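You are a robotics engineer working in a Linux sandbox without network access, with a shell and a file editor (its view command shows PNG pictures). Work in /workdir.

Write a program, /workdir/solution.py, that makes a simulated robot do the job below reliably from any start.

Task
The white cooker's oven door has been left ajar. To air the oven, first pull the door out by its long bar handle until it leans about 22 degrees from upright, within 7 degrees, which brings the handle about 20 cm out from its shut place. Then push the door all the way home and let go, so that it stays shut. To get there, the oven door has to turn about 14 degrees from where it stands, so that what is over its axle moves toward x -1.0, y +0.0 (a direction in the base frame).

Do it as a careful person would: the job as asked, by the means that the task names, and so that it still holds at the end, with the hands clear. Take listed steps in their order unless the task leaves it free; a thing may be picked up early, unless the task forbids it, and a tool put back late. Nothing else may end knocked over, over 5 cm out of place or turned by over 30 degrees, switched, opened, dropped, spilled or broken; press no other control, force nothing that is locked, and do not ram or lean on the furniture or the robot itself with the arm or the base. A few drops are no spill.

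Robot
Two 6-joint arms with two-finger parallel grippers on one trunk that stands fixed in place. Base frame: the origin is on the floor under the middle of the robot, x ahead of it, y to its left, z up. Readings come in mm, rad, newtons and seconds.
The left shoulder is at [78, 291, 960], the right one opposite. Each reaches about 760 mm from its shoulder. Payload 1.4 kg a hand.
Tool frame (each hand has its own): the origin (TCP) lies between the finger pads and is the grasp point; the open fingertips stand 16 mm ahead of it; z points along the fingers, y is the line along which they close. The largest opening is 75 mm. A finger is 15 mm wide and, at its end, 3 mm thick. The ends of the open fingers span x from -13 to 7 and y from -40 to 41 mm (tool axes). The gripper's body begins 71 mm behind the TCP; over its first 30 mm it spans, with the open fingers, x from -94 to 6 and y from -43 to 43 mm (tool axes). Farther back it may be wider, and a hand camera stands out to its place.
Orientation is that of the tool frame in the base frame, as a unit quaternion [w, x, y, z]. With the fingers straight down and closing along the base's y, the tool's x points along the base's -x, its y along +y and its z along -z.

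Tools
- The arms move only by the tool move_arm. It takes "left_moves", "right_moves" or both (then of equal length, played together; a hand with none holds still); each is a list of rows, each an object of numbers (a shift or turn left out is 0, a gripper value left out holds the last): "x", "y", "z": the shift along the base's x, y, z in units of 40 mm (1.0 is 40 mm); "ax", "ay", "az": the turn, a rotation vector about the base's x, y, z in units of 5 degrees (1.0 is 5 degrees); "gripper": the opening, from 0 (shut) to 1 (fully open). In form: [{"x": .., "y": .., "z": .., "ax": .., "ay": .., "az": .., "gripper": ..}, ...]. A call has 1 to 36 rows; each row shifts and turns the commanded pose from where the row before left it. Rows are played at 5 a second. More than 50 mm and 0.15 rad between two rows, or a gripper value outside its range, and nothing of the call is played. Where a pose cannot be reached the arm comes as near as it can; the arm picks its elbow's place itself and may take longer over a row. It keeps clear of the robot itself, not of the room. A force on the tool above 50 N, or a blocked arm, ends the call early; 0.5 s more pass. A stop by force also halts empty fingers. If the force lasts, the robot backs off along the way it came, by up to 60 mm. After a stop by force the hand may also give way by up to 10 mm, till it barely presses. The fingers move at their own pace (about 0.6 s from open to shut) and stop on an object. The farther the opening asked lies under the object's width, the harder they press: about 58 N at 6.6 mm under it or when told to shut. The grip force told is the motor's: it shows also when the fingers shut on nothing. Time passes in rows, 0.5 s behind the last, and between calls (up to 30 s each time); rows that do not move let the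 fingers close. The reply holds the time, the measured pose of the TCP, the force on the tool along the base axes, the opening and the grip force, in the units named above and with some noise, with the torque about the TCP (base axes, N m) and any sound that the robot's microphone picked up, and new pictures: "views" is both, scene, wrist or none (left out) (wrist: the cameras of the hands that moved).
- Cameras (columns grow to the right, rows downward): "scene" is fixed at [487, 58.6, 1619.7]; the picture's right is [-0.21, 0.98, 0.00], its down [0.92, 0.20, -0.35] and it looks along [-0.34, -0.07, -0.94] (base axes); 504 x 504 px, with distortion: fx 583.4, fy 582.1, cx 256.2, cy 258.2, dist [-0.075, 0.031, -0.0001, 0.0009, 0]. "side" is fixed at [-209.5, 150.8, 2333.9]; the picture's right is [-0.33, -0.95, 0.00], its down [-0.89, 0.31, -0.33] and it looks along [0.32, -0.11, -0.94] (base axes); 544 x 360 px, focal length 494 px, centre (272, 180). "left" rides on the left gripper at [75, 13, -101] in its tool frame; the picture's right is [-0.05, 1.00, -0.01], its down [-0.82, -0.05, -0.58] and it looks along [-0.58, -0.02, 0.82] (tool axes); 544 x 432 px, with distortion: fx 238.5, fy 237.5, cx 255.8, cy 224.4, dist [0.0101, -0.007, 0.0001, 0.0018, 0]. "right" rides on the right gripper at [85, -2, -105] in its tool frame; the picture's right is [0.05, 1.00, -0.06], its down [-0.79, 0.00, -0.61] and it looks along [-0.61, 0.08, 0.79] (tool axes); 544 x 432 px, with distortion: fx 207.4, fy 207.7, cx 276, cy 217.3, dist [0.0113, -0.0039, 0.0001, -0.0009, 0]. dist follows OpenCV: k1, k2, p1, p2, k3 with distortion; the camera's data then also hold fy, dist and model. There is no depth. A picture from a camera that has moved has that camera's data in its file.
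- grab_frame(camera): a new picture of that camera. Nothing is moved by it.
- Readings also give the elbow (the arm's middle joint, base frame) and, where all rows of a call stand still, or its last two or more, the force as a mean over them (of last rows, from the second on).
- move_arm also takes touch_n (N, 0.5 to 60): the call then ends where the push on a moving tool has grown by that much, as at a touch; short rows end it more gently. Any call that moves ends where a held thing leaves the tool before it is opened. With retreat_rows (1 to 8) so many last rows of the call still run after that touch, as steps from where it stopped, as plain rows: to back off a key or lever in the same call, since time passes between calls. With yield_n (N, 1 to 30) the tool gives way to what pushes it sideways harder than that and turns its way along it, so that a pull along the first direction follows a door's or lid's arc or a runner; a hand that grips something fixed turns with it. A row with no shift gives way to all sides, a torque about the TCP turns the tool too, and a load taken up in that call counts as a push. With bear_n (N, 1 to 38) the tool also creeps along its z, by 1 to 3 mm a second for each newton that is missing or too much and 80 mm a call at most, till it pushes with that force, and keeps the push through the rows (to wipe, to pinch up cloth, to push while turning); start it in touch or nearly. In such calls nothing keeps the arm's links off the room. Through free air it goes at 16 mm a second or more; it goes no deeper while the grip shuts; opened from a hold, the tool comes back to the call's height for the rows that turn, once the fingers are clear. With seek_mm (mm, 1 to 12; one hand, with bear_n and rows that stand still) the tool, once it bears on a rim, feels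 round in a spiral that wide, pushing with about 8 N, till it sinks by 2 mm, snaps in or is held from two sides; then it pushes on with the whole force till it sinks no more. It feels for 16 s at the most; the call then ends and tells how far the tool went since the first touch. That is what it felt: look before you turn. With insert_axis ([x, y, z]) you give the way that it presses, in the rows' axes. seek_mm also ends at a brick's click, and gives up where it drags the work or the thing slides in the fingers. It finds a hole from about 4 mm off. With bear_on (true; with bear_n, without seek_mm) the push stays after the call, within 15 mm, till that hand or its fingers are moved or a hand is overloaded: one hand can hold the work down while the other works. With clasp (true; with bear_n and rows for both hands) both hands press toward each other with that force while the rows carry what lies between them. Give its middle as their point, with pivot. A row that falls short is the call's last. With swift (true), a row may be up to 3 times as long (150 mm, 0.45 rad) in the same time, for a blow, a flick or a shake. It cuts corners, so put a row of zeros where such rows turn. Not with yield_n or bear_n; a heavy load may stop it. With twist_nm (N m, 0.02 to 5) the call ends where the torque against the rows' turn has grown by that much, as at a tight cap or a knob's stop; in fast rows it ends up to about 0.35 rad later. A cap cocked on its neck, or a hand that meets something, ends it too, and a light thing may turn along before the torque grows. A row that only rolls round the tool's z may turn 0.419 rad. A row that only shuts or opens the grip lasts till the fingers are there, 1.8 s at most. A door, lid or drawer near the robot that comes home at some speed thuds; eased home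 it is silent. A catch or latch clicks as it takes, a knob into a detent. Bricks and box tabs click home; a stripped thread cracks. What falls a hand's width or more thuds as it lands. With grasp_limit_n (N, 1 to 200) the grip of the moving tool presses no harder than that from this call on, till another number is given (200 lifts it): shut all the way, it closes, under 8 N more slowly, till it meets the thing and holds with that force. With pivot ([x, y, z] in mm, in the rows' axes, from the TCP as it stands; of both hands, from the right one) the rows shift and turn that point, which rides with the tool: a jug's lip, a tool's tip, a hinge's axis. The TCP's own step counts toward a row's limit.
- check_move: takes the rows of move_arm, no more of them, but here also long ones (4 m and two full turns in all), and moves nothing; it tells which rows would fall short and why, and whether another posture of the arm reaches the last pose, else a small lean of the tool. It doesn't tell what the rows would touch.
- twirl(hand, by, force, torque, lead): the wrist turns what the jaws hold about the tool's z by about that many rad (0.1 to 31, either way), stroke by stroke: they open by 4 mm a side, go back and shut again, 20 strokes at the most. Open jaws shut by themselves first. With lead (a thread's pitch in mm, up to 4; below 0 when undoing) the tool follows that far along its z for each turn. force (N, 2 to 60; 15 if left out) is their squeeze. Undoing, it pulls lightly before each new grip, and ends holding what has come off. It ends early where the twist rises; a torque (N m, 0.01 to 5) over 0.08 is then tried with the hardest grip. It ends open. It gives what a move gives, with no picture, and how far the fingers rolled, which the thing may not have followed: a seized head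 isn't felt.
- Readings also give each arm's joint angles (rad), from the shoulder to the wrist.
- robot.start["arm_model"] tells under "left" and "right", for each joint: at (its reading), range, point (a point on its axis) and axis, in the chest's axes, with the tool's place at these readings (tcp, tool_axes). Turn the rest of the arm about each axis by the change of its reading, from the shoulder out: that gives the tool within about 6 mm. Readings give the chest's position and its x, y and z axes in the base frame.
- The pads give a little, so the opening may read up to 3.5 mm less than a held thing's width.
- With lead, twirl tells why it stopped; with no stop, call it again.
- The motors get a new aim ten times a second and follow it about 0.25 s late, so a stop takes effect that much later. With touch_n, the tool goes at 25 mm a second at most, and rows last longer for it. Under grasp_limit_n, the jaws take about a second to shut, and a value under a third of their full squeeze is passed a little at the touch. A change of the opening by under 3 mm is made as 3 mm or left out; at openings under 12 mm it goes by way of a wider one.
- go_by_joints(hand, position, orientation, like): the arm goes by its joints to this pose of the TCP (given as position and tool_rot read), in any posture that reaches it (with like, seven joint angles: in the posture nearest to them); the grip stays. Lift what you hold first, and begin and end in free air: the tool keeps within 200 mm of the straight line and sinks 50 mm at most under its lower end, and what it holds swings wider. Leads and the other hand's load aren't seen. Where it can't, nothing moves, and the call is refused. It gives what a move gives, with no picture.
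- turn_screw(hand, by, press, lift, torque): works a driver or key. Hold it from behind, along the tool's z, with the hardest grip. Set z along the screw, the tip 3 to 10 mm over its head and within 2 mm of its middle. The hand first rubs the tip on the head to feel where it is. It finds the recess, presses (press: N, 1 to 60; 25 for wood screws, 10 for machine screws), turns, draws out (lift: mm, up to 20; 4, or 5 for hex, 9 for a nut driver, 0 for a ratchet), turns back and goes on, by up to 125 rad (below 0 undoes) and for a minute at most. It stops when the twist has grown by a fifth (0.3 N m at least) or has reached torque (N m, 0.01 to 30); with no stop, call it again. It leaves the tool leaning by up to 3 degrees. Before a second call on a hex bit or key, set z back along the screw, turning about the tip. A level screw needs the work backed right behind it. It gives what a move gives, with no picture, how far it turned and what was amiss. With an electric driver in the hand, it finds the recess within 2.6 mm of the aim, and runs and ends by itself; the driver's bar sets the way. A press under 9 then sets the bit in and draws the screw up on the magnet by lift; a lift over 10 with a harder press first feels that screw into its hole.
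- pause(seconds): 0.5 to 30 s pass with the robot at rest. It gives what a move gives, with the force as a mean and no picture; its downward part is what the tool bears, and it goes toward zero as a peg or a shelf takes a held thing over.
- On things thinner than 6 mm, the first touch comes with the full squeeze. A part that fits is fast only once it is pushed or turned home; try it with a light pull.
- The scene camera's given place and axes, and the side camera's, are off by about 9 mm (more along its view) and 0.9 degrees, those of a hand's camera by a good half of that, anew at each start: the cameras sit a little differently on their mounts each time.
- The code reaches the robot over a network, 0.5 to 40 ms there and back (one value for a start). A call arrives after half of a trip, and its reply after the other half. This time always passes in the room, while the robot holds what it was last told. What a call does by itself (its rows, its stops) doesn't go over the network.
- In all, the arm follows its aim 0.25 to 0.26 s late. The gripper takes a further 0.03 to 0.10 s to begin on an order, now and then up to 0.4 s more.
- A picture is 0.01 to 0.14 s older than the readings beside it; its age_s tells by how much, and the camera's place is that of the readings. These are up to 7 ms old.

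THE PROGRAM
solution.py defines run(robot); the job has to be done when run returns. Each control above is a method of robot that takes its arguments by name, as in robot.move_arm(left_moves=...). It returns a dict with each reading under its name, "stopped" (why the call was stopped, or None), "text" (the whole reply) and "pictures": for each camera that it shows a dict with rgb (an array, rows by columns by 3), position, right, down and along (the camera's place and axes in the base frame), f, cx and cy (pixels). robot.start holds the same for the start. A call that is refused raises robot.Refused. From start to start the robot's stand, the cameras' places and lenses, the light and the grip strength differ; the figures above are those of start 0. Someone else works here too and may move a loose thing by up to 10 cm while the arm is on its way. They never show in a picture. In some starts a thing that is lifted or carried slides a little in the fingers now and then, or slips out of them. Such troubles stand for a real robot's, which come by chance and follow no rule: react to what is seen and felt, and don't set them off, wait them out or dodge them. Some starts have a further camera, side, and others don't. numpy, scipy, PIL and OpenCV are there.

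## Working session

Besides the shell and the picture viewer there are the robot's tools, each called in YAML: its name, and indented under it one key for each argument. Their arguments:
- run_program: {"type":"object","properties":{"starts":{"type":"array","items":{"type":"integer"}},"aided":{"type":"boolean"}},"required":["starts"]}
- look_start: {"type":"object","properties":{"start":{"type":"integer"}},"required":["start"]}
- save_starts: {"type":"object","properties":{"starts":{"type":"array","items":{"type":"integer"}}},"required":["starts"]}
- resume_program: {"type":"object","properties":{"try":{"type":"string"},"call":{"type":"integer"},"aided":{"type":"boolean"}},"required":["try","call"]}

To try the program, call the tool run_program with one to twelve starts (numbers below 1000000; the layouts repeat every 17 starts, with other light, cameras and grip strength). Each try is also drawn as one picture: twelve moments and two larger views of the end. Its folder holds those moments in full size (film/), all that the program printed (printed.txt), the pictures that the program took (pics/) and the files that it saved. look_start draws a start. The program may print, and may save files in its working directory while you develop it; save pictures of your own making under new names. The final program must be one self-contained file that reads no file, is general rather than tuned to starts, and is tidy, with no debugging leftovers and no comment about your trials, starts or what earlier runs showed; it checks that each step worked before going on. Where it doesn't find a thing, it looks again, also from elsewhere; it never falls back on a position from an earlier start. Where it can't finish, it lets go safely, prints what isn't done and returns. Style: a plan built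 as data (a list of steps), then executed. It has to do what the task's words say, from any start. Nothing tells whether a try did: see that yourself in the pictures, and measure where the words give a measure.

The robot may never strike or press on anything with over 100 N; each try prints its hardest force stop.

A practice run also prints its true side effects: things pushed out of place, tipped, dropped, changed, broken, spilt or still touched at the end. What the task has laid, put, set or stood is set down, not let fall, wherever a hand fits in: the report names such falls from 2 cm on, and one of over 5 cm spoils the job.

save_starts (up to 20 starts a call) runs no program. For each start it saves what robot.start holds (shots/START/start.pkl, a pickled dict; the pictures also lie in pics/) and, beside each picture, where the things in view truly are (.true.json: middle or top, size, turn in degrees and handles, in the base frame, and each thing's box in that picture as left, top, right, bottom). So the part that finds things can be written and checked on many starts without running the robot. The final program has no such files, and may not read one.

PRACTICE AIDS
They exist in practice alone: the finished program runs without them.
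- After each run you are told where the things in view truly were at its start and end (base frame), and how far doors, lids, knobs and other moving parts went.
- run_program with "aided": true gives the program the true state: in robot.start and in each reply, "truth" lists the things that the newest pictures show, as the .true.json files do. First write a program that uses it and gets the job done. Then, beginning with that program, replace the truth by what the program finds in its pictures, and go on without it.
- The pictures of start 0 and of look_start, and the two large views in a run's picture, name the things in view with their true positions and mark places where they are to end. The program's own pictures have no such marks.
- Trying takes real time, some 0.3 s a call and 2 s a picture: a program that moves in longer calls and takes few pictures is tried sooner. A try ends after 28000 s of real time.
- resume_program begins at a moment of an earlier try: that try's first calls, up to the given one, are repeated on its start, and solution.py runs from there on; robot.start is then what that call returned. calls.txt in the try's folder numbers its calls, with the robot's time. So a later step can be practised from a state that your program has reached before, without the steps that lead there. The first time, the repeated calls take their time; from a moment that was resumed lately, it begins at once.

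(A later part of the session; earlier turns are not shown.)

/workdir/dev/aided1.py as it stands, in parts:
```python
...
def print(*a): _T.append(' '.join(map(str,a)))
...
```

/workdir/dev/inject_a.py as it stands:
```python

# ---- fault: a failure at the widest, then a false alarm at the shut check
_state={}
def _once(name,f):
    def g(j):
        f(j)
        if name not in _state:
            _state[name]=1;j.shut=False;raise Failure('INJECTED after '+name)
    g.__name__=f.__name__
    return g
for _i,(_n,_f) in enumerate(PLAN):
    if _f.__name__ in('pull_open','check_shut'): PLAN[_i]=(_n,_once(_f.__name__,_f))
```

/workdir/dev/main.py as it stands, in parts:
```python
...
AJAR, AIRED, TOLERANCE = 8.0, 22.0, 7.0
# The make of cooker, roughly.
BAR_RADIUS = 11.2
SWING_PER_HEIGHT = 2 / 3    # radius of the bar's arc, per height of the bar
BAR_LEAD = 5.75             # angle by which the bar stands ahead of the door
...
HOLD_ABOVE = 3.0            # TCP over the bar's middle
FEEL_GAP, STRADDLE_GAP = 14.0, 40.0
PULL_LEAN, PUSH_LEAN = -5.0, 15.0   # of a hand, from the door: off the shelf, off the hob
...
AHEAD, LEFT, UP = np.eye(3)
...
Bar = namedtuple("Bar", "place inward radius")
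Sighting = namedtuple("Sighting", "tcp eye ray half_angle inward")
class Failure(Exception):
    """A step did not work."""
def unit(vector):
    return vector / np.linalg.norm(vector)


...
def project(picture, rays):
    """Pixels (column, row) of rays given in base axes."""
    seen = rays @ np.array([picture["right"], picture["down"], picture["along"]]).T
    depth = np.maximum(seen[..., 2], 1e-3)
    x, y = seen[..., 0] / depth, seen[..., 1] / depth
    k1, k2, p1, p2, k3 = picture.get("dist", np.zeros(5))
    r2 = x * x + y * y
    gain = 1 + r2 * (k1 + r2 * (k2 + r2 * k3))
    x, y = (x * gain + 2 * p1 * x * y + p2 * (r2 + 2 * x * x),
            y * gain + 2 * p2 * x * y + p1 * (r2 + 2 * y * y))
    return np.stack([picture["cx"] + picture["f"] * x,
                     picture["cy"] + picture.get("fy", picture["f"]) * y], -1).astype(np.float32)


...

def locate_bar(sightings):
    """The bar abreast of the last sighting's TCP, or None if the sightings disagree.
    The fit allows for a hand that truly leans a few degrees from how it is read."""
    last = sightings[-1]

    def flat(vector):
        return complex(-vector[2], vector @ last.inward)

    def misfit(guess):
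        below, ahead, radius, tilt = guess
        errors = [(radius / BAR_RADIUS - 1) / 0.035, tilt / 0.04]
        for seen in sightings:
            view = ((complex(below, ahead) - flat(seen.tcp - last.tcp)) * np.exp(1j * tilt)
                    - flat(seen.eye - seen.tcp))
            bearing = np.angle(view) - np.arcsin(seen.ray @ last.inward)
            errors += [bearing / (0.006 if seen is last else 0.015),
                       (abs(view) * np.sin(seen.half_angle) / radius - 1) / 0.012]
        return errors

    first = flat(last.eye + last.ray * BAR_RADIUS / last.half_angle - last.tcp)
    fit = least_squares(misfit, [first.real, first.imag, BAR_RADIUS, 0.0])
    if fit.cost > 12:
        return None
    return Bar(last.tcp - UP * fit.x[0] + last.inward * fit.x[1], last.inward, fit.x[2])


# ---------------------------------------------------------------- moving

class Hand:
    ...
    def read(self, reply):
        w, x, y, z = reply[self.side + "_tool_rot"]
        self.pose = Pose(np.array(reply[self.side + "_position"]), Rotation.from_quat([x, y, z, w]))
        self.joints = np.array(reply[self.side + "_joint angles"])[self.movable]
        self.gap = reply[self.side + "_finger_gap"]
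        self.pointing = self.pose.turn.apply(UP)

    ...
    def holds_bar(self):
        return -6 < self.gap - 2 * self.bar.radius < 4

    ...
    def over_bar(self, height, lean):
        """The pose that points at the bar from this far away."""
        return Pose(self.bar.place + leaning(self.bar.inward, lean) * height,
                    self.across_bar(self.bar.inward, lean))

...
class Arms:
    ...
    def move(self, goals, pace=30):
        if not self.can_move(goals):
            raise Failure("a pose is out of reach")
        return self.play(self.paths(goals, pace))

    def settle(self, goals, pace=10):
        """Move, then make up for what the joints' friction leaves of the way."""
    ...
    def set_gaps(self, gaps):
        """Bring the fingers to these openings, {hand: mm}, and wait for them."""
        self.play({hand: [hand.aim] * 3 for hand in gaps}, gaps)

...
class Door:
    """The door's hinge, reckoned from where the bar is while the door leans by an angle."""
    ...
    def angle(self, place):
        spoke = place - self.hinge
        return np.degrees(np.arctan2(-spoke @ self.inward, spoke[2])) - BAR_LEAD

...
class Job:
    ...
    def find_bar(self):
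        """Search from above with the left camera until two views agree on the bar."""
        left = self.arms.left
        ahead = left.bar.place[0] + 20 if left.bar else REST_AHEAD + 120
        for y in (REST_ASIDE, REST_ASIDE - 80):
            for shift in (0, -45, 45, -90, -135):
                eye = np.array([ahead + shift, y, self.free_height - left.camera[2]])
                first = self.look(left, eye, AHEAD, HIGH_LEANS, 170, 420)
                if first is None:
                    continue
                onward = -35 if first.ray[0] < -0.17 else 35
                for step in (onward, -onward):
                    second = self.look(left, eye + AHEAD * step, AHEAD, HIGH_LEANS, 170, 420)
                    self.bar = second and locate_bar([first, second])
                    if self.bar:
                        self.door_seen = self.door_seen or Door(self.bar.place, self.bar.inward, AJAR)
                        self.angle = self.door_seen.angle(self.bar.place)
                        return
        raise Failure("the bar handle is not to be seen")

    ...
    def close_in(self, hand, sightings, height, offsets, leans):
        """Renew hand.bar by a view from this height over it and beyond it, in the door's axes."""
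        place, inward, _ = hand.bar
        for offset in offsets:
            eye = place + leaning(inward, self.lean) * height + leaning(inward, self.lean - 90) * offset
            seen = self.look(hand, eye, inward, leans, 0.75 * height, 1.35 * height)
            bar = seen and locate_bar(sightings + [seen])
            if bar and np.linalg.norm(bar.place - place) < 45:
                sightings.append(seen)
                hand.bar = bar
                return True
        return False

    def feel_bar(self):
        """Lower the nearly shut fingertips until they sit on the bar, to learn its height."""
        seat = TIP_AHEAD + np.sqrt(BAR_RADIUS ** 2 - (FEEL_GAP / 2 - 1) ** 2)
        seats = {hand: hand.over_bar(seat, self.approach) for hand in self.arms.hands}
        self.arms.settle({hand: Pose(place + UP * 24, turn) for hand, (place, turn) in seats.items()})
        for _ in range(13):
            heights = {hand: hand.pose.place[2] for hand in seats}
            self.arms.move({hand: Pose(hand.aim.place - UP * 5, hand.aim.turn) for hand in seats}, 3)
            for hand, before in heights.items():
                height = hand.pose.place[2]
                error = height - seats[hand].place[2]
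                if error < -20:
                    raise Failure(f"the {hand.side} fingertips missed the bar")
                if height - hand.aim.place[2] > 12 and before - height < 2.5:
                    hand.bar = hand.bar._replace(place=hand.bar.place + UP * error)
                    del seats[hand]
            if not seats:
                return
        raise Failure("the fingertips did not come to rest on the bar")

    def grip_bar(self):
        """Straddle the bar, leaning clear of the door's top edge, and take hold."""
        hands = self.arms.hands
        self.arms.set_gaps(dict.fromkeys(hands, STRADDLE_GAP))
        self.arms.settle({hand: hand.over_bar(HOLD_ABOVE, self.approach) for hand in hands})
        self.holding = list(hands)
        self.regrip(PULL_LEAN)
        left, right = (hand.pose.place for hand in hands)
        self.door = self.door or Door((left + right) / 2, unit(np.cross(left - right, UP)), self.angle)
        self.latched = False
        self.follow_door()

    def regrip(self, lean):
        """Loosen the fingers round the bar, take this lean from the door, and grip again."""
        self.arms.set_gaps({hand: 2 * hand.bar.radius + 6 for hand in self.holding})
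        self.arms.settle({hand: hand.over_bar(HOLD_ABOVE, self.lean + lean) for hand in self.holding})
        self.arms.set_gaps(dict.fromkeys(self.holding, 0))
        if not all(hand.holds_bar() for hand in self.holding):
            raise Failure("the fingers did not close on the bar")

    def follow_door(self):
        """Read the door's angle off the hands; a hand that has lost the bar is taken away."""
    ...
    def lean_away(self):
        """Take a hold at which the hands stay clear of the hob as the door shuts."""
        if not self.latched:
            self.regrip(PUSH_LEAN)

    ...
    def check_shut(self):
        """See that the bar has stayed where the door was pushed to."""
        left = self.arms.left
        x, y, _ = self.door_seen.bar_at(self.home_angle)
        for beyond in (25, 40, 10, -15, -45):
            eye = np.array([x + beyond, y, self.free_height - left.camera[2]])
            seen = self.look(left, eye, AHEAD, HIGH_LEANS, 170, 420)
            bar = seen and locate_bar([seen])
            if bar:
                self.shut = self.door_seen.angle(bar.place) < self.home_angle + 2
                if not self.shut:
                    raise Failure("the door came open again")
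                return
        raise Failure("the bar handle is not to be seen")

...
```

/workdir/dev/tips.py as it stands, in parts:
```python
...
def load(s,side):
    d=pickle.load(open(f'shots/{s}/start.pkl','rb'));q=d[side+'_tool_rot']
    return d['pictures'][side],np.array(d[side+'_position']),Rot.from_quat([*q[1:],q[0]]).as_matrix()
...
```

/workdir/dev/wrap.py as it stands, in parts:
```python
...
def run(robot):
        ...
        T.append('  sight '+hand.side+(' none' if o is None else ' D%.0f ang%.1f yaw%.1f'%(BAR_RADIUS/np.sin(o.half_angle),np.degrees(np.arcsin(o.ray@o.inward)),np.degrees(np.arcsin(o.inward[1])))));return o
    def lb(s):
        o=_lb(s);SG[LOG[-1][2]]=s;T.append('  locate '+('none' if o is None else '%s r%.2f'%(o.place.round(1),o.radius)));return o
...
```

run_program:
  starts: [0,1,2,3,4,7,10,11,12,13,14,15]
  aided: true

```text
start 0: the program ran to its end; ended at 95 s after 166 calls; force stops 0; side effects: none; picture: runs/013_start0/film.png
truly, at the start (base frame, mm): oven door middle [488.0, 14.0, 594.0], turned to 8.0 degrees (shut 0.0, open 88.0)
truly, at the end (base frame, mm): oven door middle [530.0, 13.0, 595.0], turned to -0.0 degrees (shut 0.0, open 88.0); dutch oven lid middle [712.0, -199.0, 1066.0], turned -92.0 degrees; dutch oven middle [712.0, -199.0, 986.0], turned -57.0 degrees
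truly, parts that move: oven door turns from 0 (shut) to 88 (open) degrees: 8 at the start, -0 to 22 on the way, -0 at the end
At its widest the door leaned 22.2 degrees.
The oven is aired and its door is shut.

start 1: the program ran to its end; ended at 95 s after 163 calls; force stops 0; side effects: none; picture: runs/013_start1/film.png
truly, at the start (base frame, mm): oven door middle [466.0, 122.0, 586.0], turned to 8.0 degrees (shut 0.0, open 88.0); dutch oven lid middle [697.0, -60.0, 1037.0], turned -86.0 degrees; dutch oven middle [697.0, -60.0, 960.0], turned -51.0 degrees
truly, at the end (base frame, mm): oven door middle [506.0, 124.0, 586.0], turned to -0.0 degrees (shut 0.0, open 88.0); dutch oven lid middle [697.0, -60.0, 1037.0], turned -86.0 degrees; dutch oven middle [697.0, -60.0, 960.0], turned -51.0 degrees
truly, parts that move: oven door turns from 0 (shut) to 88 (open) degrees: 8 at the start, -0 to 22.2 on the way, -0 at the end; upper oven rack slides from 0 (shut) to 272 (open) mm: 0 at the start, 0 to 0 on the way, 0 at the end; end base cabinet drawer slides from 0 (shut) to 399 (open) mm: 0 at the start, 0 to 0 on the way, 0 at the end
At its widest the door leaned 21.8 degrees.
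The oven is aired and its door is shut.

start 2: the program ran to its end; ended at 96 s after 169 calls; force stops 0; side effects: none; picture: runs/013_start2/film.png
truly, at the start (base frame, mm): oven door middle [463.0, 22.0, 582.0], turned to 8.0 degrees (shut 0.0, open 88.0); dutch oven middle [675.0, -194.0, 966.0], turned -59.0 degrees; dutch oven lid middle [675.0, -194.0, 1045.0], turned -94.0 degrees
truly, at the end (base frame, mm): oven door middle [504.0, 19.0, 583.0], turned to -0.0 degrees (shut 0.0, open 88.0); dutch oven middle [675.0, -194.0, 966.0], turned -59.0 degrees; dutch oven lid middle [675.0, -194.0, 1045.0], turned -94.0 degrees
truly, parts that move: oven door turns from 0 (shut) to 88 (open) degrees: 8 at the start, -0 to 21.5 on the way, -0 at the end; upper oven rack slides from 0 (shut) to 280 (open) mm: 0 at the start, 0 to 0 on the way, 0 at the end
At its widest the door leaned 21.3 degrees.
The oven is aired and its door is shut.

start 3: the program ran to its end; ended at 96 s after 171 calls; force stops 0; side effects: none; picture: runs/013_start3/film.png
truly, at the start (base frame, mm): oven door middle [486.0, 44.0, 559.0], turned to 8.0 degrees (shut 0.0, open 88.0); dutch oven middle [691.0, -170.0, 934.0], turned -60.0 degrees; dutch oven lid middle [691.0, -170.0, 1011.0], turned -95.0 degrees
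truly, at the end (base frame, mm): oven door middle [526.0, 41.0, 559.0], turned to -0.0 degrees (shut 0.0, open 88.0); dutch oven middle [691.0, -170.0, 934.0], turned -60.0 degrees; dutch oven lid middle [691.0, -170.0, 1011.0], turned -95.0 degrees
truly, parts that move: oven door turns from 0 (shut) to 88 (open) degrees: 8 at the start, -0 to 21.8 on the way, -0 at the end; upper oven rack slides from 0 (shut) to 274 (open) mm: 0 at the start, 0 to 0 on the way, 0 at the end
At its widest the door leaned 22.2 degrees.
The oven is aired and its door is shut.

start 4: the program ran to its end; ended at 96 s after 163 calls; force stops 0; side effects: none; picture: runs/013_start4/film.png
truly, at the start (base frame, mm): oven door middle [431.0, 46.0, 584.0], turned to 8.0 degrees (shut 0.0, open 88.0); dutch oven lid middle [632.0, -170.0, 1037.0], turned -96.0 degrees; dutch oven middle [632.0, -170.0, 959.0], turned -61.0 degrees
truly, at the end (base frame, mm): oven door middle [471.0, 42.0, 585.0], turned to -0.0 degrees (shut 0.0, open 88.0); dutch oven middle [632.0, -170.0, 959.0], turned -61.0 degrees; dutch oven lid middle [632.0, -170.0, 1037.0], turned -96.0 degrees
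truly, parts that move: oven door turns from 0 (shut) to 88 (open) degrees: 8 at the start, -0 to 18 on the way, -0 at the end; upper oven rack slides from 0 (shut) to 273 (open) mm: 0 at the start, 0 to 0 on the way, 0 at the end
At its widest the door leaned 17.8 degrees.
The oven is aired and its door is shut.

start 7: the program ran to its end; ended at 94 s after 167 calls; force stops 0; side effects: none; picture: runs/013_start7/film.png
truly, at the start (base frame, mm): oven door middle [492.0, 84.0, 547.0], turned to 8.0 degrees (shut 0.0, open 88.0); flask lid middle [673.0, 579.0, 886.0], turned -90.0 degrees; dutch oven lid middle [710.0, -110.0, 992.0], turned -90.0 degrees
truly, at the end (base frame, mm): oven door middle [532.0, 84.0, 548.0], turned to -0.0 degrees (shut 0.0, open 88.0); dutch oven middle [710.0, -110.0, 917.0], turned -55.0 degrees; dutch oven lid middle [710.0, -110.0, 992.0], turned -90.0 degrees
truly, parts that move: oven door turns from 0 (shut) to 88 (open) degrees: 8 at the start, -0 to 21.7 on the way, -0 at the end; upper oven rack slides from 0 (shut) to 270 (open) mm: 0 at the start, 0 to 0 on the way, 0 at the end
At its widest the door leaned 22.1 degrees.
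The oven is aired and its door is shut.

start 10: the program ran to its end; ended at 92 s after 165 calls; force stops 0; side effects: none; picture: runs/013_start10/film.png
truly, at the start (base frame, mm): oven door middle [453.0, 107.0, 567.0], turned to 8.0 degrees (shut 0.0, open 88.0); dutch oven lid middle [669.0, -88.0, 1013.0], turned -90.0 degrees; dutch oven middle [669.0, -88.0, 937.0], turned -55.0 degrees; flask lid middle [636.0, 599.0, 913.0], turned -90.0 degrees
truly, at the end (base frame, mm): oven door middle [493.0, 107.0, 568.0], turned to -0.0 degrees (shut 0.0, open 88.0); dutch oven lid middle [669.0, -88.0, 1013.0], turned -90.0 degrees; dutch oven middle [669.0, -88.0, 937.0], turned -55.0 degrees
truly, parts that move: oven door turns from 0 (shut) to 88 (open) degrees: 8 at the start, -0 to 20 on the way, -0 at the end; upper oven rack slides from 0 (shut) to 269 (open) mm: 0 at the start, 0 to 0 on the way, 0 at the end; end base cabinet drawer slides from 0 (shut) to 394 (open) mm: 0 at the start, 0 to 0 on the way, 0 at the end
At its widest the door leaned 20.0 degrees.
The oven is aired and its door is shut.

start 11: the program ran to its end; ended at 92 s after 163 calls; force stops 0; side effects: none; picture: runs/013_start11/film.png
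truly, at the start (base frame, mm): oven door middle [499.0, 108.0, 599.0], turned to 8.0 degrees (shut 0.0, open 88.0)
truly, at the end (base frame, mm): oven door middle [541.0, 113.0, 599.0], turned to -0.0 degrees (shut 0.0, open 88.0)
truly, parts that move: oven door turns from 0 (shut) to 88 (open) degrees: 8 at the start, -0 to 22.1 on the way, -0 at the end; upper oven rack slides from 0 (shut) to 286 (open) mm: 0 at the start, 0 to 0 on the way, 0 at the end
At its widest the door leaned 21.7 degrees.
The oven is aired and its door is shut.

start 12: the program ran to its end; ended at 91 s after 162 calls; force stops 0; side effects: none; picture: runs/013_start12/film.png
truly, at the start (base frame, mm): oven door middle [464.0, 60.0, 600.0], turned to 8.0 degrees (shut 0.0, open 88.0); dutch oven middle [713.0, -121.0, 990.0], turned -49.0 degrees
truly, at the end (base frame, mm): oven door middle [506.0, 64.0, 601.0], turned to -0.0 degrees (shut 0.0, open 88.0); dutch oven middle [713.0, -121.0, 990.0], turned -49.0 degrees; dutch oven lid middle [713.0, -121.0, 1070.0], turned -84.0 degrees
truly, parts that move: oven door turns from 0 (shut) to 88 (open) degrees: 8 at the start, -0 to 20.9 on the way, -0 at the end
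At its widest the door leaned 20.8 degrees.
The oven is aired and its door is shut.

start 13: the program ran to its end; ended at 94 s after 164 calls; force stops 0; side effects: none; picture: runs/013_start13/film.png
truly, at the start (base frame, mm): oven door middle [480.0, 71.0, 576.0], turned to 8.0 degrees (shut 0.0, open 88.0); dutch oven lid middle [700.0, -127.0, 1030.0], turned -90.0 degrees; dutch oven middle [700.0, -127.0, 952.0], turned -55.0 degrees
truly, at the end (base frame, mm): oven door middle [520.0, 70.0, 577.0], turned to -0.0 degrees (shut 0.0, open 88.0); dutch oven lid middle [700.0, -127.0, 1030.0], turned -90.0 degrees; dutch oven middle [700.0, -127.0, 952.0], turned -55.0 degrees
truly, parts that move: oven door turns from 0 (shut) to 88 (open) degrees: 8 at the start, -0 to 21.6 on the way, -0 at the end; upper oven rack slides from 0 (shut) to 274 (open) mm: 0 at the start, 0 to 0 on the way, 0 at the end
At its widest the door leaned 21.5 degrees.
The oven is aired and its door is shut.

start 14: the program ran to its end; ended at 95 s after 171 calls; force stops 0; side effects: none; picture: runs/013_start14/film.png
truly, at the start (base frame, mm): oven door middle [453.0, 47.0, 595.0], turned to 8.0 degrees (shut 0.0, open 88.0); dutch oven middle [687.0, -154.0, 986.0], turned -54.0 degrees; dutch oven lid middle [687.0, -154.0, 1066.0], turned -89.0 degrees
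truly, at the end (base frame, mm): oven door middle [494.0, 47.0, 596.0], turned to -0.0 degrees (shut 0.0, open 88.0); dutch oven middle [687.0, -154.0, 986.0], turned -54.0 degrees; dutch oven lid middle [687.0, -154.0, 1066.0], turned -89.0 degrees
truly, parts that move: oven door turns from 0 (shut) to 88 (open) degrees: 8 at the start, -0 to 19.9 on the way, -0 at the end; upper oven rack slides from 0 (shut) to 285 (open) mm: 0 at the start, 0 to 0 on the way, 0 at the end
At its widest the door leaned 20.3 degrees.
The oven is aired and its door is shut.

start 15: the program ran to its end; ended at 167 s after 303 calls; force stops 0; side effects: none; picture: runs/013_start15/film.png
truly, at the start (base frame, mm): oven door middle [491.0, 58.0, 593.0], turned to 8.0 degrees (shut 0.0, open 88.0)
truly, at the end (base frame, mm): oven door middle [533.0, 57.0, 593.0], turned to -0.0 degrees (shut 0.0, open 88.0); dutch oven middle [718.0, -152.0, 984.0], turned -56.0 degrees; dutch oven lid middle [718.0, -152.0, 1064.0], turned -91.0 degrees
truly, parts that move: oven door turns from 0 (shut) to 88 (open) degrees: 8 at the start, -0 to 22.1 on the way, -0 at the end
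Could not grip it: something holds a hand off its place.
Could not grip it: something holds a hand off its place.
At its widest the door leaned 22.0 degrees.
The oven is aired and its door is shut.
```

```bash
cd /workdir && grep -v -E "withdraw|find_bar" runs/013_start15/trace.txt | cut -c1-170 | head -34; grep -E "felt|locate|grip_bar" runs/013_start15/trace.txt | tail -22| cut -c1-170; for s in 0 1 2 3 4 7 10 11 12 13 14 15; do echo $s $(head -1 runs/013_start$s/trace.txt | sed 's/array//g;s/np.float32//g') $(grep -E "felt" runs/013_start$s/trace.txt) none:$(grep -c none runs/013_start$s/trace.txt) $(grep -o -E "thud|click" runs/013_start$s/trace.txt); done
```

```text
cal [(array([-2.3,  5.6,  3.8]), np.float32(0.8)), (array([-4.1,  1.9,  4.1]), np.float32(0.53))]
  sight left D247 ang-0.3 yaw-7.5
  sight left D250 ang-8.2 yaw-7.2
  locate [407.1 207.5 841.6] r11.21
hover t11 true8.0 | l [465 199 990] e[-1 -1 2] ln12 g13.8 F[1 -1 0] | r [299 -200 983] e[-1 0 -1] ln12 g14.2 F[2 2 2] 
hover/come_over/close_in/look t12 true8.0 | l [463 192 994] e[1 2 -2] ln12 g13.8 F[8 -2 3] 
  sight left D252 ang-9.8 yaw-7.5
  locate [407.7 199.3 844.8] r11.20
hover/come_over t13 true8.0 | l [365 206 987] e[1 1 -1] ln16 g13.8 F[6 -2 3] 
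hover/come_over/close_in/look t15 true8.0 | l [404 198 906] e[-2 -2 1] ln1 g13.8 F[-4 1 -1] 
  sight left D169 ang-4.5 yaw-8.1
  locate [397.  198.5 830.8] r11.74
hover/come_over/close_in/look t17 true8.0 | r [430 -88 995] e[-1 -2 1] ln12 g14.2 F[-7 -6 -5] 
  sight right D261 ang-6.2 yaw0.4
  locate [377.1 -88.4 836.8] r11.20
hover/come_over t18 true8.0 | r [334 -87 977] e[1 2 -3] ln16 g14.2 F[3 4 1] 
hover/come_over/close_in/look t19 true8.0 | r [376 -88 896] e[-2 0 2] ln0 g14.2 F[-8 -4 -2] 
  sight right D165 ang-0.4 yaw-0.0
  locate [382.  -88.4 832.8] r11.29
feel_bar t21 true8.0 | l [390 198 878] e[1 -1 -1] ln16 g13.8 F[3 -1 2] | r [375 -89 877] e[1 0 -4] ln16 g14.2 F[4 4 0] 
feel_bar t21 true8.0 | r [374 -88 880] e[0 0 -5] ln16 g14.2 F[0 -1 -1] 
feel_bar t22 true8.0 | l [390 199 875] e[1 0 1] ln17 g13.8 F[1 -1 2] | r [374 -88 879] e[0 0 -1] ln16 g14.2 F[3 0 0] 
feel_bar t23 true8.0 | l [390 198 872] e[1 -1 3] ln17 g13.8 F[0 0 1] | r [374 -87 876] e[0 1 1] ln17 g14.2 F[0 -2 0] 
feel_bar t24 true8.0 | l [390 198 871] e[0 -1 7] ln17 g13.8 F[0 1 4] | r [374 -87 873] e[0 1 3] ln17 g14.2 F[0 0 2] 
feel_bar t25 true8.0 | l [390 199 871] e[1 -1 12] ln17 g13.8 F[-1 0 8] | r [374 -87 870] e[0 1 5] ln17 g14.2 F[0 1 2] 
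feel_bar t26 true8.0 | l [390 199 870] e[1 0 16] ln17 g13.8 F[-1 0 11] | r [374 -87 863] e[0 1 4] ln17 g14.2 F[2 1 2] 
feel_bar t27 true8.0 | r [374 -87 859] e[0 1 4] ln17 g14.2 F[-2 -2 3] 
feel_bar t28 true8.0 | r [374 -86 856] e[0 2 6] ln17 g14.2 F[0 1 3] 
feel_bar t29 true8.0 | r [374 -87 856] e[1 1 11] ln17 g14.2 F[0 0 4] 
feel_bar t30 true8.0 | r [375 -88 855] e[1 0 16] ln18 g14.2 F[-2 -1 8] 
  felt-seen [15.4, -1.7]
grip_bar t31 true8.0 | l [401 198 875] e[11 -2 21] ln20 g39.7 F[-1 0 9] | r [375 -88 847] e[1 0 7] ln18 g40.3 F[-2 -1 1] 
grip_bar t32 true8.0 | l [402 198 874] e[5 0 25] ln20 g39.8 F[-8 2 15] | r [378 -90 835] e[-3 -2 1] ln17 g40.3 F[-3 -2 1] 
let_go t33 true8.0 | l [402 198 874] e[5 0 25] ln20 g39.8 F[-8 0 14] | r [378 -90 835] e[-3 -2 1] ln17 g40.3 F[-2 -1 0] 
  locate [407.6 196.6 844.3] r11.20
  locate [396.9 196.  831.2] r11.72
  locate [377.  -91.8 836.2] r11.20
  locate [381.3 -93.3 832. ] r11.30
  felt-seen [15.7, -1.3]
grip_bar t66 true8.0 | l [402 196 876] e[14 -2 21] ln21 g39.8 F[-3 0 7] | r [376 -92 848] e[2 1 8] ln18 g40.2 F[0 1 2] 
grip_bar t67 true8.0 | l [402 196 875] e[6 0 25] ln20 g39.8 F[-6 1 12] | r [381 -93 840] e[0 0 6] ln17 g40.2 F[-3 0 1] 
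  locate [406.6 204.9 841.9] r11.20
  locate [407.2 196.6 843.6] r11.20
  locate [396.8 196.5 831.5] r11.68
  locate [377.1 -90.3 836.2] r11.20
  locate [381.6 -91.6 832.8] r11.28
  felt-seen [14.6, -2.1]
grip_bar t103 true8.0 | l [390 196 862] e[3 -2 8] ln18 g40.0 F[0 0 2] | r [376 -88 845] e[0 2 6] ln17 g40.2 F[1 2 3] 
grip_bar t104 true8.0 | l [392 196 851] e[-4 -1 2] ln17 g40.0 F[-4 3 0] | r [380 -91 839] e[-1 1 6] ln17 g40.2 F[-2 1 3] 
grip_bar t105 true8.0 | l [396 196 849] e[-3 -1 2] ln17 g40.0 F[-5 2 0] | r [381 -91 833] e[-1 1 5] ln17 g40.2 F[0 2 2] 
grip_bar/regrip t106 true8.0 | l [396 196 849] e[-3 -2 2] ln17 g29.1 F[-4 1 0] | r [382 -91 832] e[0 1 4] ln17 g28.3 F[-1 -1 2] 
grip_bar/regrip t107 true8.0 | l [395 195 852] e[-1 -1 3] ln3 g29.0 F[-5 2 0] | r [380 -91 836] e[-1 1 2] ln3 g28.3 F[-4 -4 0] 
grip_bar/regrip t108 true8.0 | l [396 197 849] e[-2 -1 3] ln3 g29.0 F[-4 1 0] | r [381 -92 834] e[-2 0 2] ln3 g28.2 F[-3 -2 0] 
grip_bar/regrip t109 true8.0 | l [395 197 849] e[-3 -1 3] ln3 g22.2 F[-2 0 0] | r [383 -92 834] e[1 0 2] ln4 g22.2 F[-3 -2 0] 
  grip-felt [-1.8, 2.0]
  locate [482.5 202.3 856.2] r11.20
0 cal [(([6.4, 1.5, 4.5]), (0.77)), (([ 0.8, 3.8, -8.7]), (0.63))] felt-seen [6.8, 4.5] grip-felt [1.0, 0.6] none:0 click
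1 cal [(([0.7, 1.1, 0.1]), (0.68)), (([-3. , 3. , 6.4]), (0.78))] felt-seen [9.9, 8.9] grip-felt [0.2, 0.5] none:0 click
2 cal [(([-0.4, -0.7, 0.8]), (0.73)), (([2.6, 1.9, 4.5]), (0.7))] felt-seen [0.7, -2.0] grip-felt [1.0, 1.4] none:0 click
3 cal [(([ 0.4, -4.5, -0.4]), (0.65)), (([1.5, 2.3, 3.4]), (0.6))] felt-seen [6.4, 9.9] grip-felt [0.8, 0.3] none:0 click
4 cal [(([-1.1, -7.5, 1.9]), (0.81)), (([-6.4, 6.4, 12.8]), (0.76))] felt-seen [-8.0, 9.9] grip-felt [2.1, 1.1] none:0 click
7 cal [(([-1.9, 2.2, 4.2]), (0.72)), (([-4.1, 0.4, 3.3]), (0.69))] felt-seen [19.7, 9.0] grip-felt [-0.3, 0.9] none:0 click
10 cal [(([ 4.9, -4.9, -0.8]), (0.6)), (([-5.6, -0.4, 5.6]), (0.67))] felt-seen [6.6, 17.4] grip-felt [0.3, 2.4] none:0 click
11 cal [(([ 3.4, -0. , 3. ]), (0.67)), (([-7.1, 4.5, 10.1]), (0.54))] felt-seen [-4.4, 11.2] grip-felt [0.4, -0.2] none:0 click
12 cal [(([-1.5, -2.2, 12. ]), (0.62)), (([ 3. , -2.6, 0.8]), (0.68))] felt-seen [9.9, 5.1] grip-felt [-1.4, -0.4] none:0 click
13 cal [(([-1.9, 0.8, -1.5]), (0.73)), (([-5.6, 1.5, 6.3]), (0.65))] felt-seen [12.3, 17.7] grip-felt [0.2, -0.0] none:0 click
14 cal [(([-3.4, -2.6, 3.4]), (0.63)), (([-4.1, -1.1, 4.5]), (0.65))] felt-seen [-3.1, 9.5] grip-felt [1.9, -1.8] none:0 click
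15 cal [(([-2.3, 5.6, 3.8]), (0.8)), (([-4.1, 1.9, 4.1]), (0.53))] felt-seen [15.4, -1.7] felt-seen [15.7, -1.3] felt-seen [14.6, -2.1] grip-felt [-1.8, 2.0] none:0 click
```

```bash
cd /workdir && cat > dev/fit.py <<'E'
import pickle,glob,sys,numpy as np
sys.path.insert(0,'dev')
from main import *
D=[]
for f in sorted(sum([glob.glob(f'runs/{r}_*/fit.pkl') for r in sys.argv[1:]],[])):
    for side,sg,felt,grip,gap,cs,cm in pickle.load(open(f,'rb')): D.append((f[5:-8],side,[Sighting(*x) for x in sg],felt,grip,gap,cs))
def loc(S,r0=11.2,sr=.035,st=.04,sb=.015,sw=.012):
    last=S[-1]
    flat=lambda v:complex(-v[2],v@last.inward)
    def mis(g):
        b,a,r,t=g;e=[(r/r0-1)/sr,t/st]
        for s in S:
            v=(complex(b,a)-flat(s.tcp-last.tcp))*np.exp(1j*t)-flat(s.eye-s.tcp)
            e+=[(np.angle(v)-np.arcsin(s.ray@last.inward))/(.006 if s is last else sb),(abs(v)*np.sin(s.half_angle)/r-1)/sw]
        return e
    f0=flat(last.eye+last.ray*r0/last.half_angle-last.tcp)
    f=least_squares(mis,[f0.real,f0.imag,r0,0])
    return last.tcp-UP*f.x[0]+last.inward*f.x[1],f.x[2],f.cost
def ev(name,fn):
    z=[];x=[];c=[]
    for n,side,S,felt,grip,gap,cs in D:
        p,r,cost=fn(S,gap);z.append(felt[2]-p[2]);x.append((grip-p)@S[-1].inward);c.append(cost)
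    print('%-28s z %.1f±%.1f [%.0f %.0f]  x %.1f±%.1f cost max %.1f'%(name,np.mean(z),np.std(z),min(z),max(z),np.mean(x),np.std(x),max(c)))
ev('current',lambda S,g:loc(S))
ev('near only',lambda S,g:loc(S[1:]))
ev('high only',lambda S,g:loc(S[:1]))
ev('near, gap radius',lambda S,g:loc(S[1:],r0=(g+1)/2))
ev('high, gap radius',lambda S,g:loc(S[:1],r0=(g+1)/2))
for sr in(.01,.02,.035):
  for sb,sw in((.015,.012),(.03,.012),(.03,.025),(.015,.025)):
    ev(f'sr{sr} sb{sb} sw{sw}',lambda S,g:loc(S,sr=sr,sb=sb,sw=sw))
for n,side,S,felt,grip,gap,cs in D:
    print(n,side[0],'gap',gap,'r %.2f'%loc(S)[1],'z err cur %.1f near %.1f high %.1f'%tuple(felt[2]-loc(s)[0][2] for s in(S,S[1:],S[:1])),cs.round(1),'feltz %.0f'%felt[2])
E
python3 dev/fit.py 013
```

```text
current                      z 7.1±7.1 [-8 20]  x 0.5±1.1 cost max 5.7
near only                    z 4.9±5.6 [-5 16]  x 0.1±1.9 cost max 0.0
high only                    z 1.7±6.8 [-9 13]  x -1.9±6.8 cost max 0.0
near, gap radius             z 7.1±4.4 [-4 15]  x 0.3±1.8 cost max 0.0
high, gap radius             z 5.0±3.3 [-6 11]  x -1.4±6.6 cost max 0.0
sr0.01 sb0.015 sw0.012       z 4.3±5.6 [-6 15]  x 0.0±1.4 cost max 8.4
sr0.01 sb0.03 sw0.012        z 4.4±5.6 [-6 15]  x -0.5±2.3 cost max 6.5
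sr0.01 sb0.03 sw0.025        z 4.0±5.7 [-6 14]  x 0.1±1.7 cost max 2.1
sr0.01 sb0.015 sw0.025       z 3.9±5.7 [-6 14]  x 0.4±1.1 cost max 3.2
sr0.02 sb0.015 sw0.012       z 5.4±5.9 [-5 17]  x 0.2±1.3 cost max 7.4
sr0.02 sb0.03 sw0.012        z 5.4±5.8 [-5 17]  x -0.3±2.1 cost max 5.7
sr0.02 sb0.03 sw0.025        z 4.3±5.7 [-6 15]  x 0.1±1.7 cost max 2.1
sr0.02 sb0.015 sw0.025       z 4.3±5.7 [-6 15]  x 0.5±1.1 cost max 3.1
sr0.035 sb0.015 sw0.012      z 7.1±7.1 [-8 20]  x 0.5±1.1 cost max 5.7
sr0.035 sb0.03 sw0.012       z 7.0±6.6 [-6 19]  x -0.0±1.8 cost max 4.4
sr0.035 sb0.03 sw0.025       z 5.1±5.8 [-5 16]  x 0.2±1.6 cost max 1.9
sr0.035 sb0.015 sw0.025      z 5.1±6.1 [-6 17]  x 0.6±1.0 cost max 2.9
013_start0 l gap 22.4 r 11.61 z err cur 6.8 near 1.7 high -3.3 [6.4 1.5 4.5] feltz 839
013_start0 r gap 22.4 r 11.50 z err cur 4.5 near 0.9 high -4.9 [ 0.8  3.8 -8.7] feltz 836
013_start1 l gap 21.2 r 11.46 z err cur 9.9 near 6.7 high 3.5 [0.7 1.1 0.1] feltz 819
013_start1 r gap 21.2 r 11.18 z err cur 8.9 near 9.2 high 8.0 [-3.   3.   6.4] feltz 815
013_start10 l gap 20.9 r 11.03 z err cur 6.6 near 8.6 high 11.9 [ 4.9 -4.9 -0.8] feltz 796
013_start10 r gap 20.9 r 11.53 z err cur 17.4 near 13.3 high 10.9 [-5.6 -0.4  5.6] feltz 797
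013_start11 l gap 22.4 r 11.25 z err cur -4.4 near -4.8 high -7.5 [ 3.4 -0.   3. ] feltz 841
013_start11 r gap 22.4 r 11.93 z err cur 11.2 near 2.9 high -8.7 [-7.1  4.5 10.1] feltz 843
013_start12 l gap 22.3 r 11.75 z err cur 9.9 near 3.4 high -4.7 [-1.5 -2.2 12. ] feltz 847
013_start12 r gap 22.3 r 11.61 z err cur 5.1 near 0.2 high -7.9 [ 3.  -2.6  0.8] feltz 844
013_start13 l gap 21.5 r 11.51 z err cur 12.3 near 8.6 high 3.7 [-1.9  0.8 -1.5] feltz 813
013_start13 r gap 21.5 r 11.63 z err cur 17.7 near 12.6 high 6.4 [-5.6  1.5  6.3] feltz 814
013_start14 l gap 21.6 r 11.39 z err cur -3.1 near -5.3 high -8.7 [-3.4 -2.6  3.4] feltz 829
013_start14 r gap 22.3 r 11.66 z err cur 9.5 near 3.9 high -2.0 [-4.1 -1.1  4.5] feltz 843
013_start15 l gap 22.2 r 11.68 z err cur 14.6 near 8.8 high 2.4 [-2.3  5.6  3.8] feltz 846
013_start15 r gap 22.2 r 11.28 z err cur -2.1 near -2.8 high -5.5 [-4.1  1.9  4.1] feltz 831
013_start2 l gap 21.8 r 11.21 z err cur 0.7 near 0.7 high -0.5 [-0.4 -0.7  0.8] feltz 817
013_start2 r gap 21.8 r 11.03 z err cur -2.0 near 0.5 high 0.5 [2.6 1.9 4.5] feltz 818
013_start3 l gap 21.2 r 11.15 z err cur 6.4 near 6.9 high 8.5 [ 0.4 -4.5 -0.4] feltz 793
013_start3 r gap 21.2 r 11.34 z err cur 9.9 near 8.1 high 5.8 [1.5 2.3 3.4] feltz 795
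013_start4 l gap 21.3 r 10.65 z err cur -8.0 near -1.0 high 4.8 [-1.1 -7.5  1.9] feltz 811
013_start4 r gap 21.3 r 11.30 z err cur 9.9 near 8.7 high 6.5 [-6.4  6.4 12.8] feltz 815
013_start7 l gap 21.1 r 11.55 z err cur 19.7 near 15.7 high 12.7 [-1.9  2.2  4.2] feltz 783
013_start7 r gap 21.1 r 11.14 z err cur 9.0 near 9.9 high 10.1 [-4.1  0.4  3.3] feltz 778
```

```bash
cd /workdir && python3 - <<'E'
import sys;sys.argv=['x','013']
src=open('dev/fit.py').read().split("ev('current'")[0].replace("e=[(r/r0-1)/sr,t/st]","e=[(r/(k*(last.tcp[2]-b))-1)/sr,t/st]").replace("def loc(S,","def loc(S,k=0.0134,")
exec(src)
for k in (.0133,.0134,.0135):
  for sr in (.01,.02):
    for sw in (.012,.02):
      ev(f'k{k} sr{sr} sw{sw}',lambda S,g:loc(S,k=k,sr=sr,sw=sw))
  ev(f'k{k} high only',lambda S,g:loc(S[:1],k=k))
E
```

```text
k0.0133 sr0.01 sw0.012       z -0.5±3.3 [-7 7]  x -0.4±1.5 cost max 8.3
k0.0133 sr0.01 sw0.02        z -1.0±3.1 [-8 6]  x 0.2±1.2 cost max 4.1
k0.0133 sr0.02 sw0.012       z 0.8±4.0 [-7 9]  x -0.2±1.4 cost max 7.6
k0.0133 sr0.02 sw0.02        z -0.3±3.4 [-7 7]  x 0.2±1.2 cost max 3.9
k0.0133 high only            z -3.9±2.7 [-10 3]  x -3.1±6.6 cost max 0.0
k0.0134 sr0.01 sw0.012       z 0.5±3.3 [-6 8]  x -0.3±1.4 cost max 7.7
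k0.0134 sr0.01 sw0.02        z 0.1±3.1 [-6 7]  x 0.2±1.2 cost max 3.9
k0.0134 sr0.02 sw0.012       z 1.8±4.0 [-6 10]  x -0.1±1.3 cost max 7.1
k0.0134 sr0.02 sw0.02        z 0.7±3.5 [-6 8]  x 0.3±1.1 cost max 3.7
k0.0134 high only            z -2.5±2.7 [-8 4]  x -2.8±6.6 cost max 0.0
k0.0135 sr0.01 sw0.012       z 1.6±3.3 [-5 9]  x -0.2±1.4 cost max 7.2
k0.0135 sr0.01 sw0.02        z 1.3±3.1 [-5 8]  x 0.3±1.1 cost max 3.6
k0.0135 sr0.02 sw0.012       z 2.7±4.0 [-5 11]  x -0.0±1.3 cost max 6.6
k0.0135 sr0.02 sw0.02        z 1.8±3.5 [-5 9]  x 0.3±1.1 cost max 3.5
k0.0135 high only            z -1.1±2.7 [-7 6]  x -2.5±6.6 cost max 0.0
```

```bash
cd /workdir && cat > dev/ed.py <<'E'
import re
class Ed:
    def __init__(s,p='/workdir/dev/main.py'): s.p=p;s.s=open(p).read()
    def rep(s,a,b,n=1):
        assert s.s.count(a)==n,(s.s.count(a),a)
        s.s=s.s.replace(a,b)
    def method(s,name,new):
        i=s.s.index('    def %s(self'%name)
        m=re.search(r'\n\n(    def |    @|\n)',s.s[i:])
        s.s=s.s[:i]+new.strip('\n')+s.s[i+m.start():]
    def save(s): open(s.p,'w').write(s.s)
E
python3 - <<'E'
import sys;sys.path.insert(0,'dev')
from ed import Ed
e=Ed()
e.rep('''BAR_RADIUS = 11.2
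''','''BAR_RADIUS = 11.0
HEIGHT_PER_RADIUS = 74.6    # height of the bar while the door is ajar, per its radius
''')
i=e.s.index('def locate_bar');j=e.s.index('# ---------------------------------------------------------------- moving')
e.s=e.s[:i]+'''def gauge_radius(seen):
    """The radius at which the bar's seen width suits its height over the floor."""
    return seen.eye[2] / (HEIGHT_PER_RADIUS - seen.ray[2] / np.sin(seen.half_angle))


def locate_bar(sightings, radius):
    """The bar abreast of the last sighting's TCP, or None if the sightings disagree.
    The fit allows for a hand that truly leans a few degrees from how it is read."""
    last = sightings[-1]

    def flat(vector):
        return complex(-vector[2], vector @ last.inward)

    def misfit(guess):
        below, ahead, tilt = guess
        errors = [tilt / 0.04]
        for seen in sightings:
            view = ((complex(below, ahead) - flat(seen.tcp - last.tcp)) * np.exp(1j * tilt)
                    - flat(seen.eye - seen.tcp))
            bearing = np.angle(view) - np.arcsin(seen.ray @ last.inward)
            errors += [bearing / (0.006 if seen is last else 0.015),
                       (abs(view) * np.sin(seen.half_angle) / radius - 1) / 0.02]
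        return errors

    rough = flat(last.eye + last.ray * radius / last.half_angle - last.tcp)
    fit = least_squares(misfit, [rough.real, rough.imag, 0.0])
    if fit.cost > 10:
        return None
    return Bar(last.tcp - UP * fit.x[0] + last.inward * fit.x[1], last.inward, radius)


'''+e.s[j:]
e.rep('''                for step in (onward, -onward):
''','''                radius = self.bar.radius if self.bar else gauge_radius(first)
                for step in (onward, -onward):
''')
e.rep('''                    self.bar = second and locate_bar([first, second])
                    if self.bar:
                        self.door_seen = self.door_seen or Door(self.bar.place, self.bar.inward, AJAR)
                        self.angle = self.door_seen.angle(self.bar.place)
''','''                    bar = second and locate_bar([first, second], radius)
                    if bar:
                        self.bar = bar
                        self.door_seen = self.door_seen or Door(bar.place, bar.inward, AJAR)
                        self.angle = self.door_seen.angle(bar.place)
''')
e.rep('place, inward, _ = hand.bar','place, inward, radius = hand.bar')
e.rep('locate_bar(sightings + [seen])','locate_bar(sightings + [seen], radius)')
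e.rep('np.linalg.norm(bar.place - place) < 45','abs(bar.place[2] - place[2]) < 25')
e.rep('locate_bar([seen])','locate_bar([seen], self.bar.radius)')
e.rep('return -6 < self.gap - 2 * self.bar.radius < 4','return abs(self.gap - 2 * self.bar.radius) < 4')
e.rep('2 * hand.bar.radius + 6','2 * hand.bar.radius + 7')
e.rep('14.0, 40.0','14.0, 44.0')
e.rep('''            if not seats:
                return
''','''            if not seats:
                self.arms.move({hand: hand.over_bar(seat + 6, self.approach)
                                for hand in self.arms.hands}, 10)
                return
''')
e.rep('np.sqrt(BAR_RADIUS ** 2 - (FEEL_GAP','np.sqrt(self.bar.radius ** 2 - (FEEL_GAP')
# a hold exists only once the fingers have closed
e.method('grip_bar','''
    def grip_bar(self):
        """Straddle the bar, leaning clear of the door's top edge, and take hold."""
        hands = self.arms.hands
        self.arms.set_gaps(dict.fromkeys(hands, STRADDLE_GAP))
        self.arms.settle({hand: hand.over_bar(HOLD_ABOVE, self.approach) for hand in hands})
        self.regrip(hands, PULL_LEAN)
        left, right = (hand.pose.place for hand in hands)
        self.door = self.door or Door((left + right) / 2, unit(np.cross(left - right, UP)), self.angle)
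        self.latched = False
        self.follow_door()
''')
e.method('regrip','''
    def regrip(self, hands, lean):
        """With the fingers loosely round the bar, take this lean from the door, then grip."""
        self.holding = []
        self.arms.set_gaps(dict.fromkeys(hands, 2 * self.bar.radius + 7))
        self.arms.settle({hand: hand.over_bar(HOLD_ABOVE, self.lean + lean) for hand in hands})
        self.arms.set_gaps(dict.fromkeys(hands, 0))
        if not all(hand.holds_bar() for hand in hands):
            raise Failure("the fingers did not close on the bar")
        self.holding = list(hands)
''')
e.rep('self.regrip(PUSH_LEAN)','self.regrip(self.holding, PUSH_LEAN)')
e.save()
w=Ed('dev/wrap.py');w.rep('def lb(s):','def lb(s,r):');w.rep('_lb(s)','_lb(s,r)');w.save()
E
cat dev/main.py dev/inject_a.py dev/wrap.py > solution.py; python3 -c "import solution"
```

```text
(no output)
```

run_program:
  starts: [15,6,8,9,11,5]
  aided: true

```text
start 15: the program ran to its end; ended at 251 s after 457 calls; force stops 0; side effects: none; picture: runs/014_start15/film.png
truly, at the start (base frame, mm): oven door middle [491.0, 58.0, 593.0], turned to 8.0 degrees (shut 0.0, open 88.0)
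truly, at the end (base frame, mm): oven door middle [533.0, 57.0, 593.0], turned to -0.0 degrees (shut 0.0, open 88.0); dutch oven middle [718.0, -152.0, 984.0], turned -56.0 degrees; dutch oven lid middle [718.0, -152.0, 1064.0], turned -91.0 degrees
truly, parts that move: oven door turns from 0 (shut) to 88 (open) degrees: 8 at the start, -0 to 22 on the way, -0 at the end
Could not pull the door out: INJECTED after pull_open.
Could not see that the door stays shut: INJECTED after check_shut.
Could not feel its height: the right fingertips missed the bar.
At its widest the door leaned 22.0 degrees.
The oven is aired and its door is shut.

start 6: the program ran to its end; ended at 222 s after 389 calls; force stops 0; side effects: none; picture: runs/014_start6/film.png
truly, at the start (base frame, mm): oven door middle [412.0, 5.0, 585.0], turned to 8.0 degrees (shut 0.0, open 88.0); dutch oven lid middle [611.0, -213.0, 1038.0], turned -96.0 degrees; dutch oven middle [611.0, -213.0, 960.0], turned -61.0 degrees; flask lid middle [644.0, 484.0, 937.0], turned -96.0 degrees
truly, at the end (base frame, mm): oven door middle [452.0, 1.0, 585.0], turned to -0.0 degrees (shut 0.0, open 88.0); dutch oven middle [611.0, -213.0, 960.0], turned -61.0 degrees; dutch oven lid middle [611.0, -213.0, 1038.0], turned -96.0 degrees
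truly, parts that move: oven door turns from 0 (shut) to 88 (open) degrees: 8 at the start, -0 to 17.8 on the way, -0 at the end; narrow base cabinet door turns from 0 (shut) to 100 (open) degrees: 0 at the start, 0 to 0 on the way, 0 at the end; upper oven rack slides from 0 (shut) to 273 (open) mm: 0 at the start, 0 to 0 on the way, 0 at the end
Could not pull the door out: INJECTED after pull_open.
Could not see that the door stays shut: INJECTED after check_shut.
At its widest the door leaned 17.3 degrees.
The oven is aired and its door is shut.

start 8: the program ran to its end; ended at 217 s after 372 calls; force stops 0; side effects: none; picture: runs/014_start8/film.png
truly, at the start (base frame, mm): oven door middle [509.0, 15.0, 615.0], turned to 8.0 degrees (shut 0.0, open 88.0); dutch oven middle [741.0, -198.0, 1015.0], turned -56.0 degrees; dutch oven lid middle [741.0, -198.0, 1096.0], turned -91.0 degrees
truly, at the end (base frame, mm): oven door middle [552.0, 14.0, 616.0], turned to 0.0 degrees (shut 0.0, open 88.0); dutch oven middle [741.0, -198.0, 1015.0], turned -56.0 degrees
truly, parts that move: oven door turns from 0 (shut) to 88 (open) degrees: 8 at the start, -0 to 22.2 on the way, 0 at the end
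Could not pull the door out: INJECTED after pull_open.
Could not see that the door stays shut: INJECTED after check_shut.
At its widest the door leaned 22.1 degrees.
The oven is aired and its door is shut.

start 9: the program ran to its end; ended at 206 s after 387 calls; force stops 0; side effects: none; picture: runs/014_start9/film.png
truly, at the start (base frame, mm): oven door middle [452.0, 123.0, 569.0], turned to 8.0 degrees (shut 0.0, open 88.0); dutch oven middle [691.0, -54.0, 944.0], turned -50.0 degrees; dutch oven lid middle [691.0, -54.0, 1020.0], turned -85.0 degrees
truly, at the end (base frame, mm): oven door middle [493.0, 126.0, 569.0], turned to 0.0 degrees (shut 0.0, open 88.0); dutch oven middle [691.0, -54.0, 944.0], turned -50.0 degrees; dutch oven lid middle [691.0, -54.0, 1020.0], turned -85.0 degrees
truly, parts that move: oven door turns from 0 (shut) to 88 (open) degrees: 8 at the start, -0 to 20.5 on the way, 0 at the end; upper oven rack slides from 0 (shut) to 274 (open) mm: 0 at the start, 0 to 0 on the way, 0 at the end; end base cabinet drawer slides from 0 (shut) to 402 (open) mm: 0 at the start, 0 to 0 on the way, 0 at the end
Could not pull the door out: INJECTED after pull_open.
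Could not see that the door stays shut: INJECTED after check_shut.
At its widest the door leaned 20.8 degrees.
The oven is aired and its door is shut.

start 11: the program ran to its end; ended at 230 s after 422 calls; force stops 1, the hardest at 50 N; side effects: none; picture: runs/014_start11/film.png
truly, at the start (base frame, mm): oven door middle [499.0, 108.0, 599.0], turned to 8.0 degrees (shut 0.0, open 88.0)
truly, at the end (base frame, mm): oven door middle [541.0, 113.0, 599.0], turned to -0.0 degrees (shut 0.0, open 88.0)
truly, parts that move: oven door turns from 0 (shut) to 88 (open) degrees: 8 at the start, -0 to 22.2 on the way, -0 at the end
Could not pull the door out: INJECTED after pull_open.
Could not see that the door stays shut: INJECTED after check_shut.
Could not feel its height: the left fingertips missed the bar.
Could not ease the door back: the arm stopped in row 1 (right hand): the force on the tool passed its limit at 50 N (the readings are from after the stop); the commanded pose is now the measured one.
At its widest the door leaned 21.9 degrees.
Not done: shutting the door.

start 5: the program ran to its end; ended at 216 s after 365 calls; force stops 0; side effects: none; picture: runs/014_start5/film.png
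truly, at the start (base frame, mm): oven door middle [514.0, 100.0, 563.0], turned to 8.0 degrees (shut 0.0, open 88.0)
truly, at the end (base frame, mm): oven door middle [554.0, 99.0, 563.0], turned to -0.0 degrees (shut 0.0, open 88.0); dutch oven middle [729.0, -103.0, 937.0], turned -57.0 degrees; dutch oven lid middle [729.0, -103.0, 1012.0], turned -92.0 degrees
truly, parts that move: oven door turns from 0 (shut) to 88 (open) degrees: 8 at the start, -0 to 22.2 on the way, -0 at the end; upper oven rack slides from 0 (shut) to 274 (open) mm: 0 at the start, 0 to 0 on the way, 0 at the end
Could not pull the door out: INJECTED after pull_open.
Could not see that the door stays shut: INJECTED after check_shut.
At its widest the door leaned 22.5 degrees.
The oven is aired and its door is shut.
```

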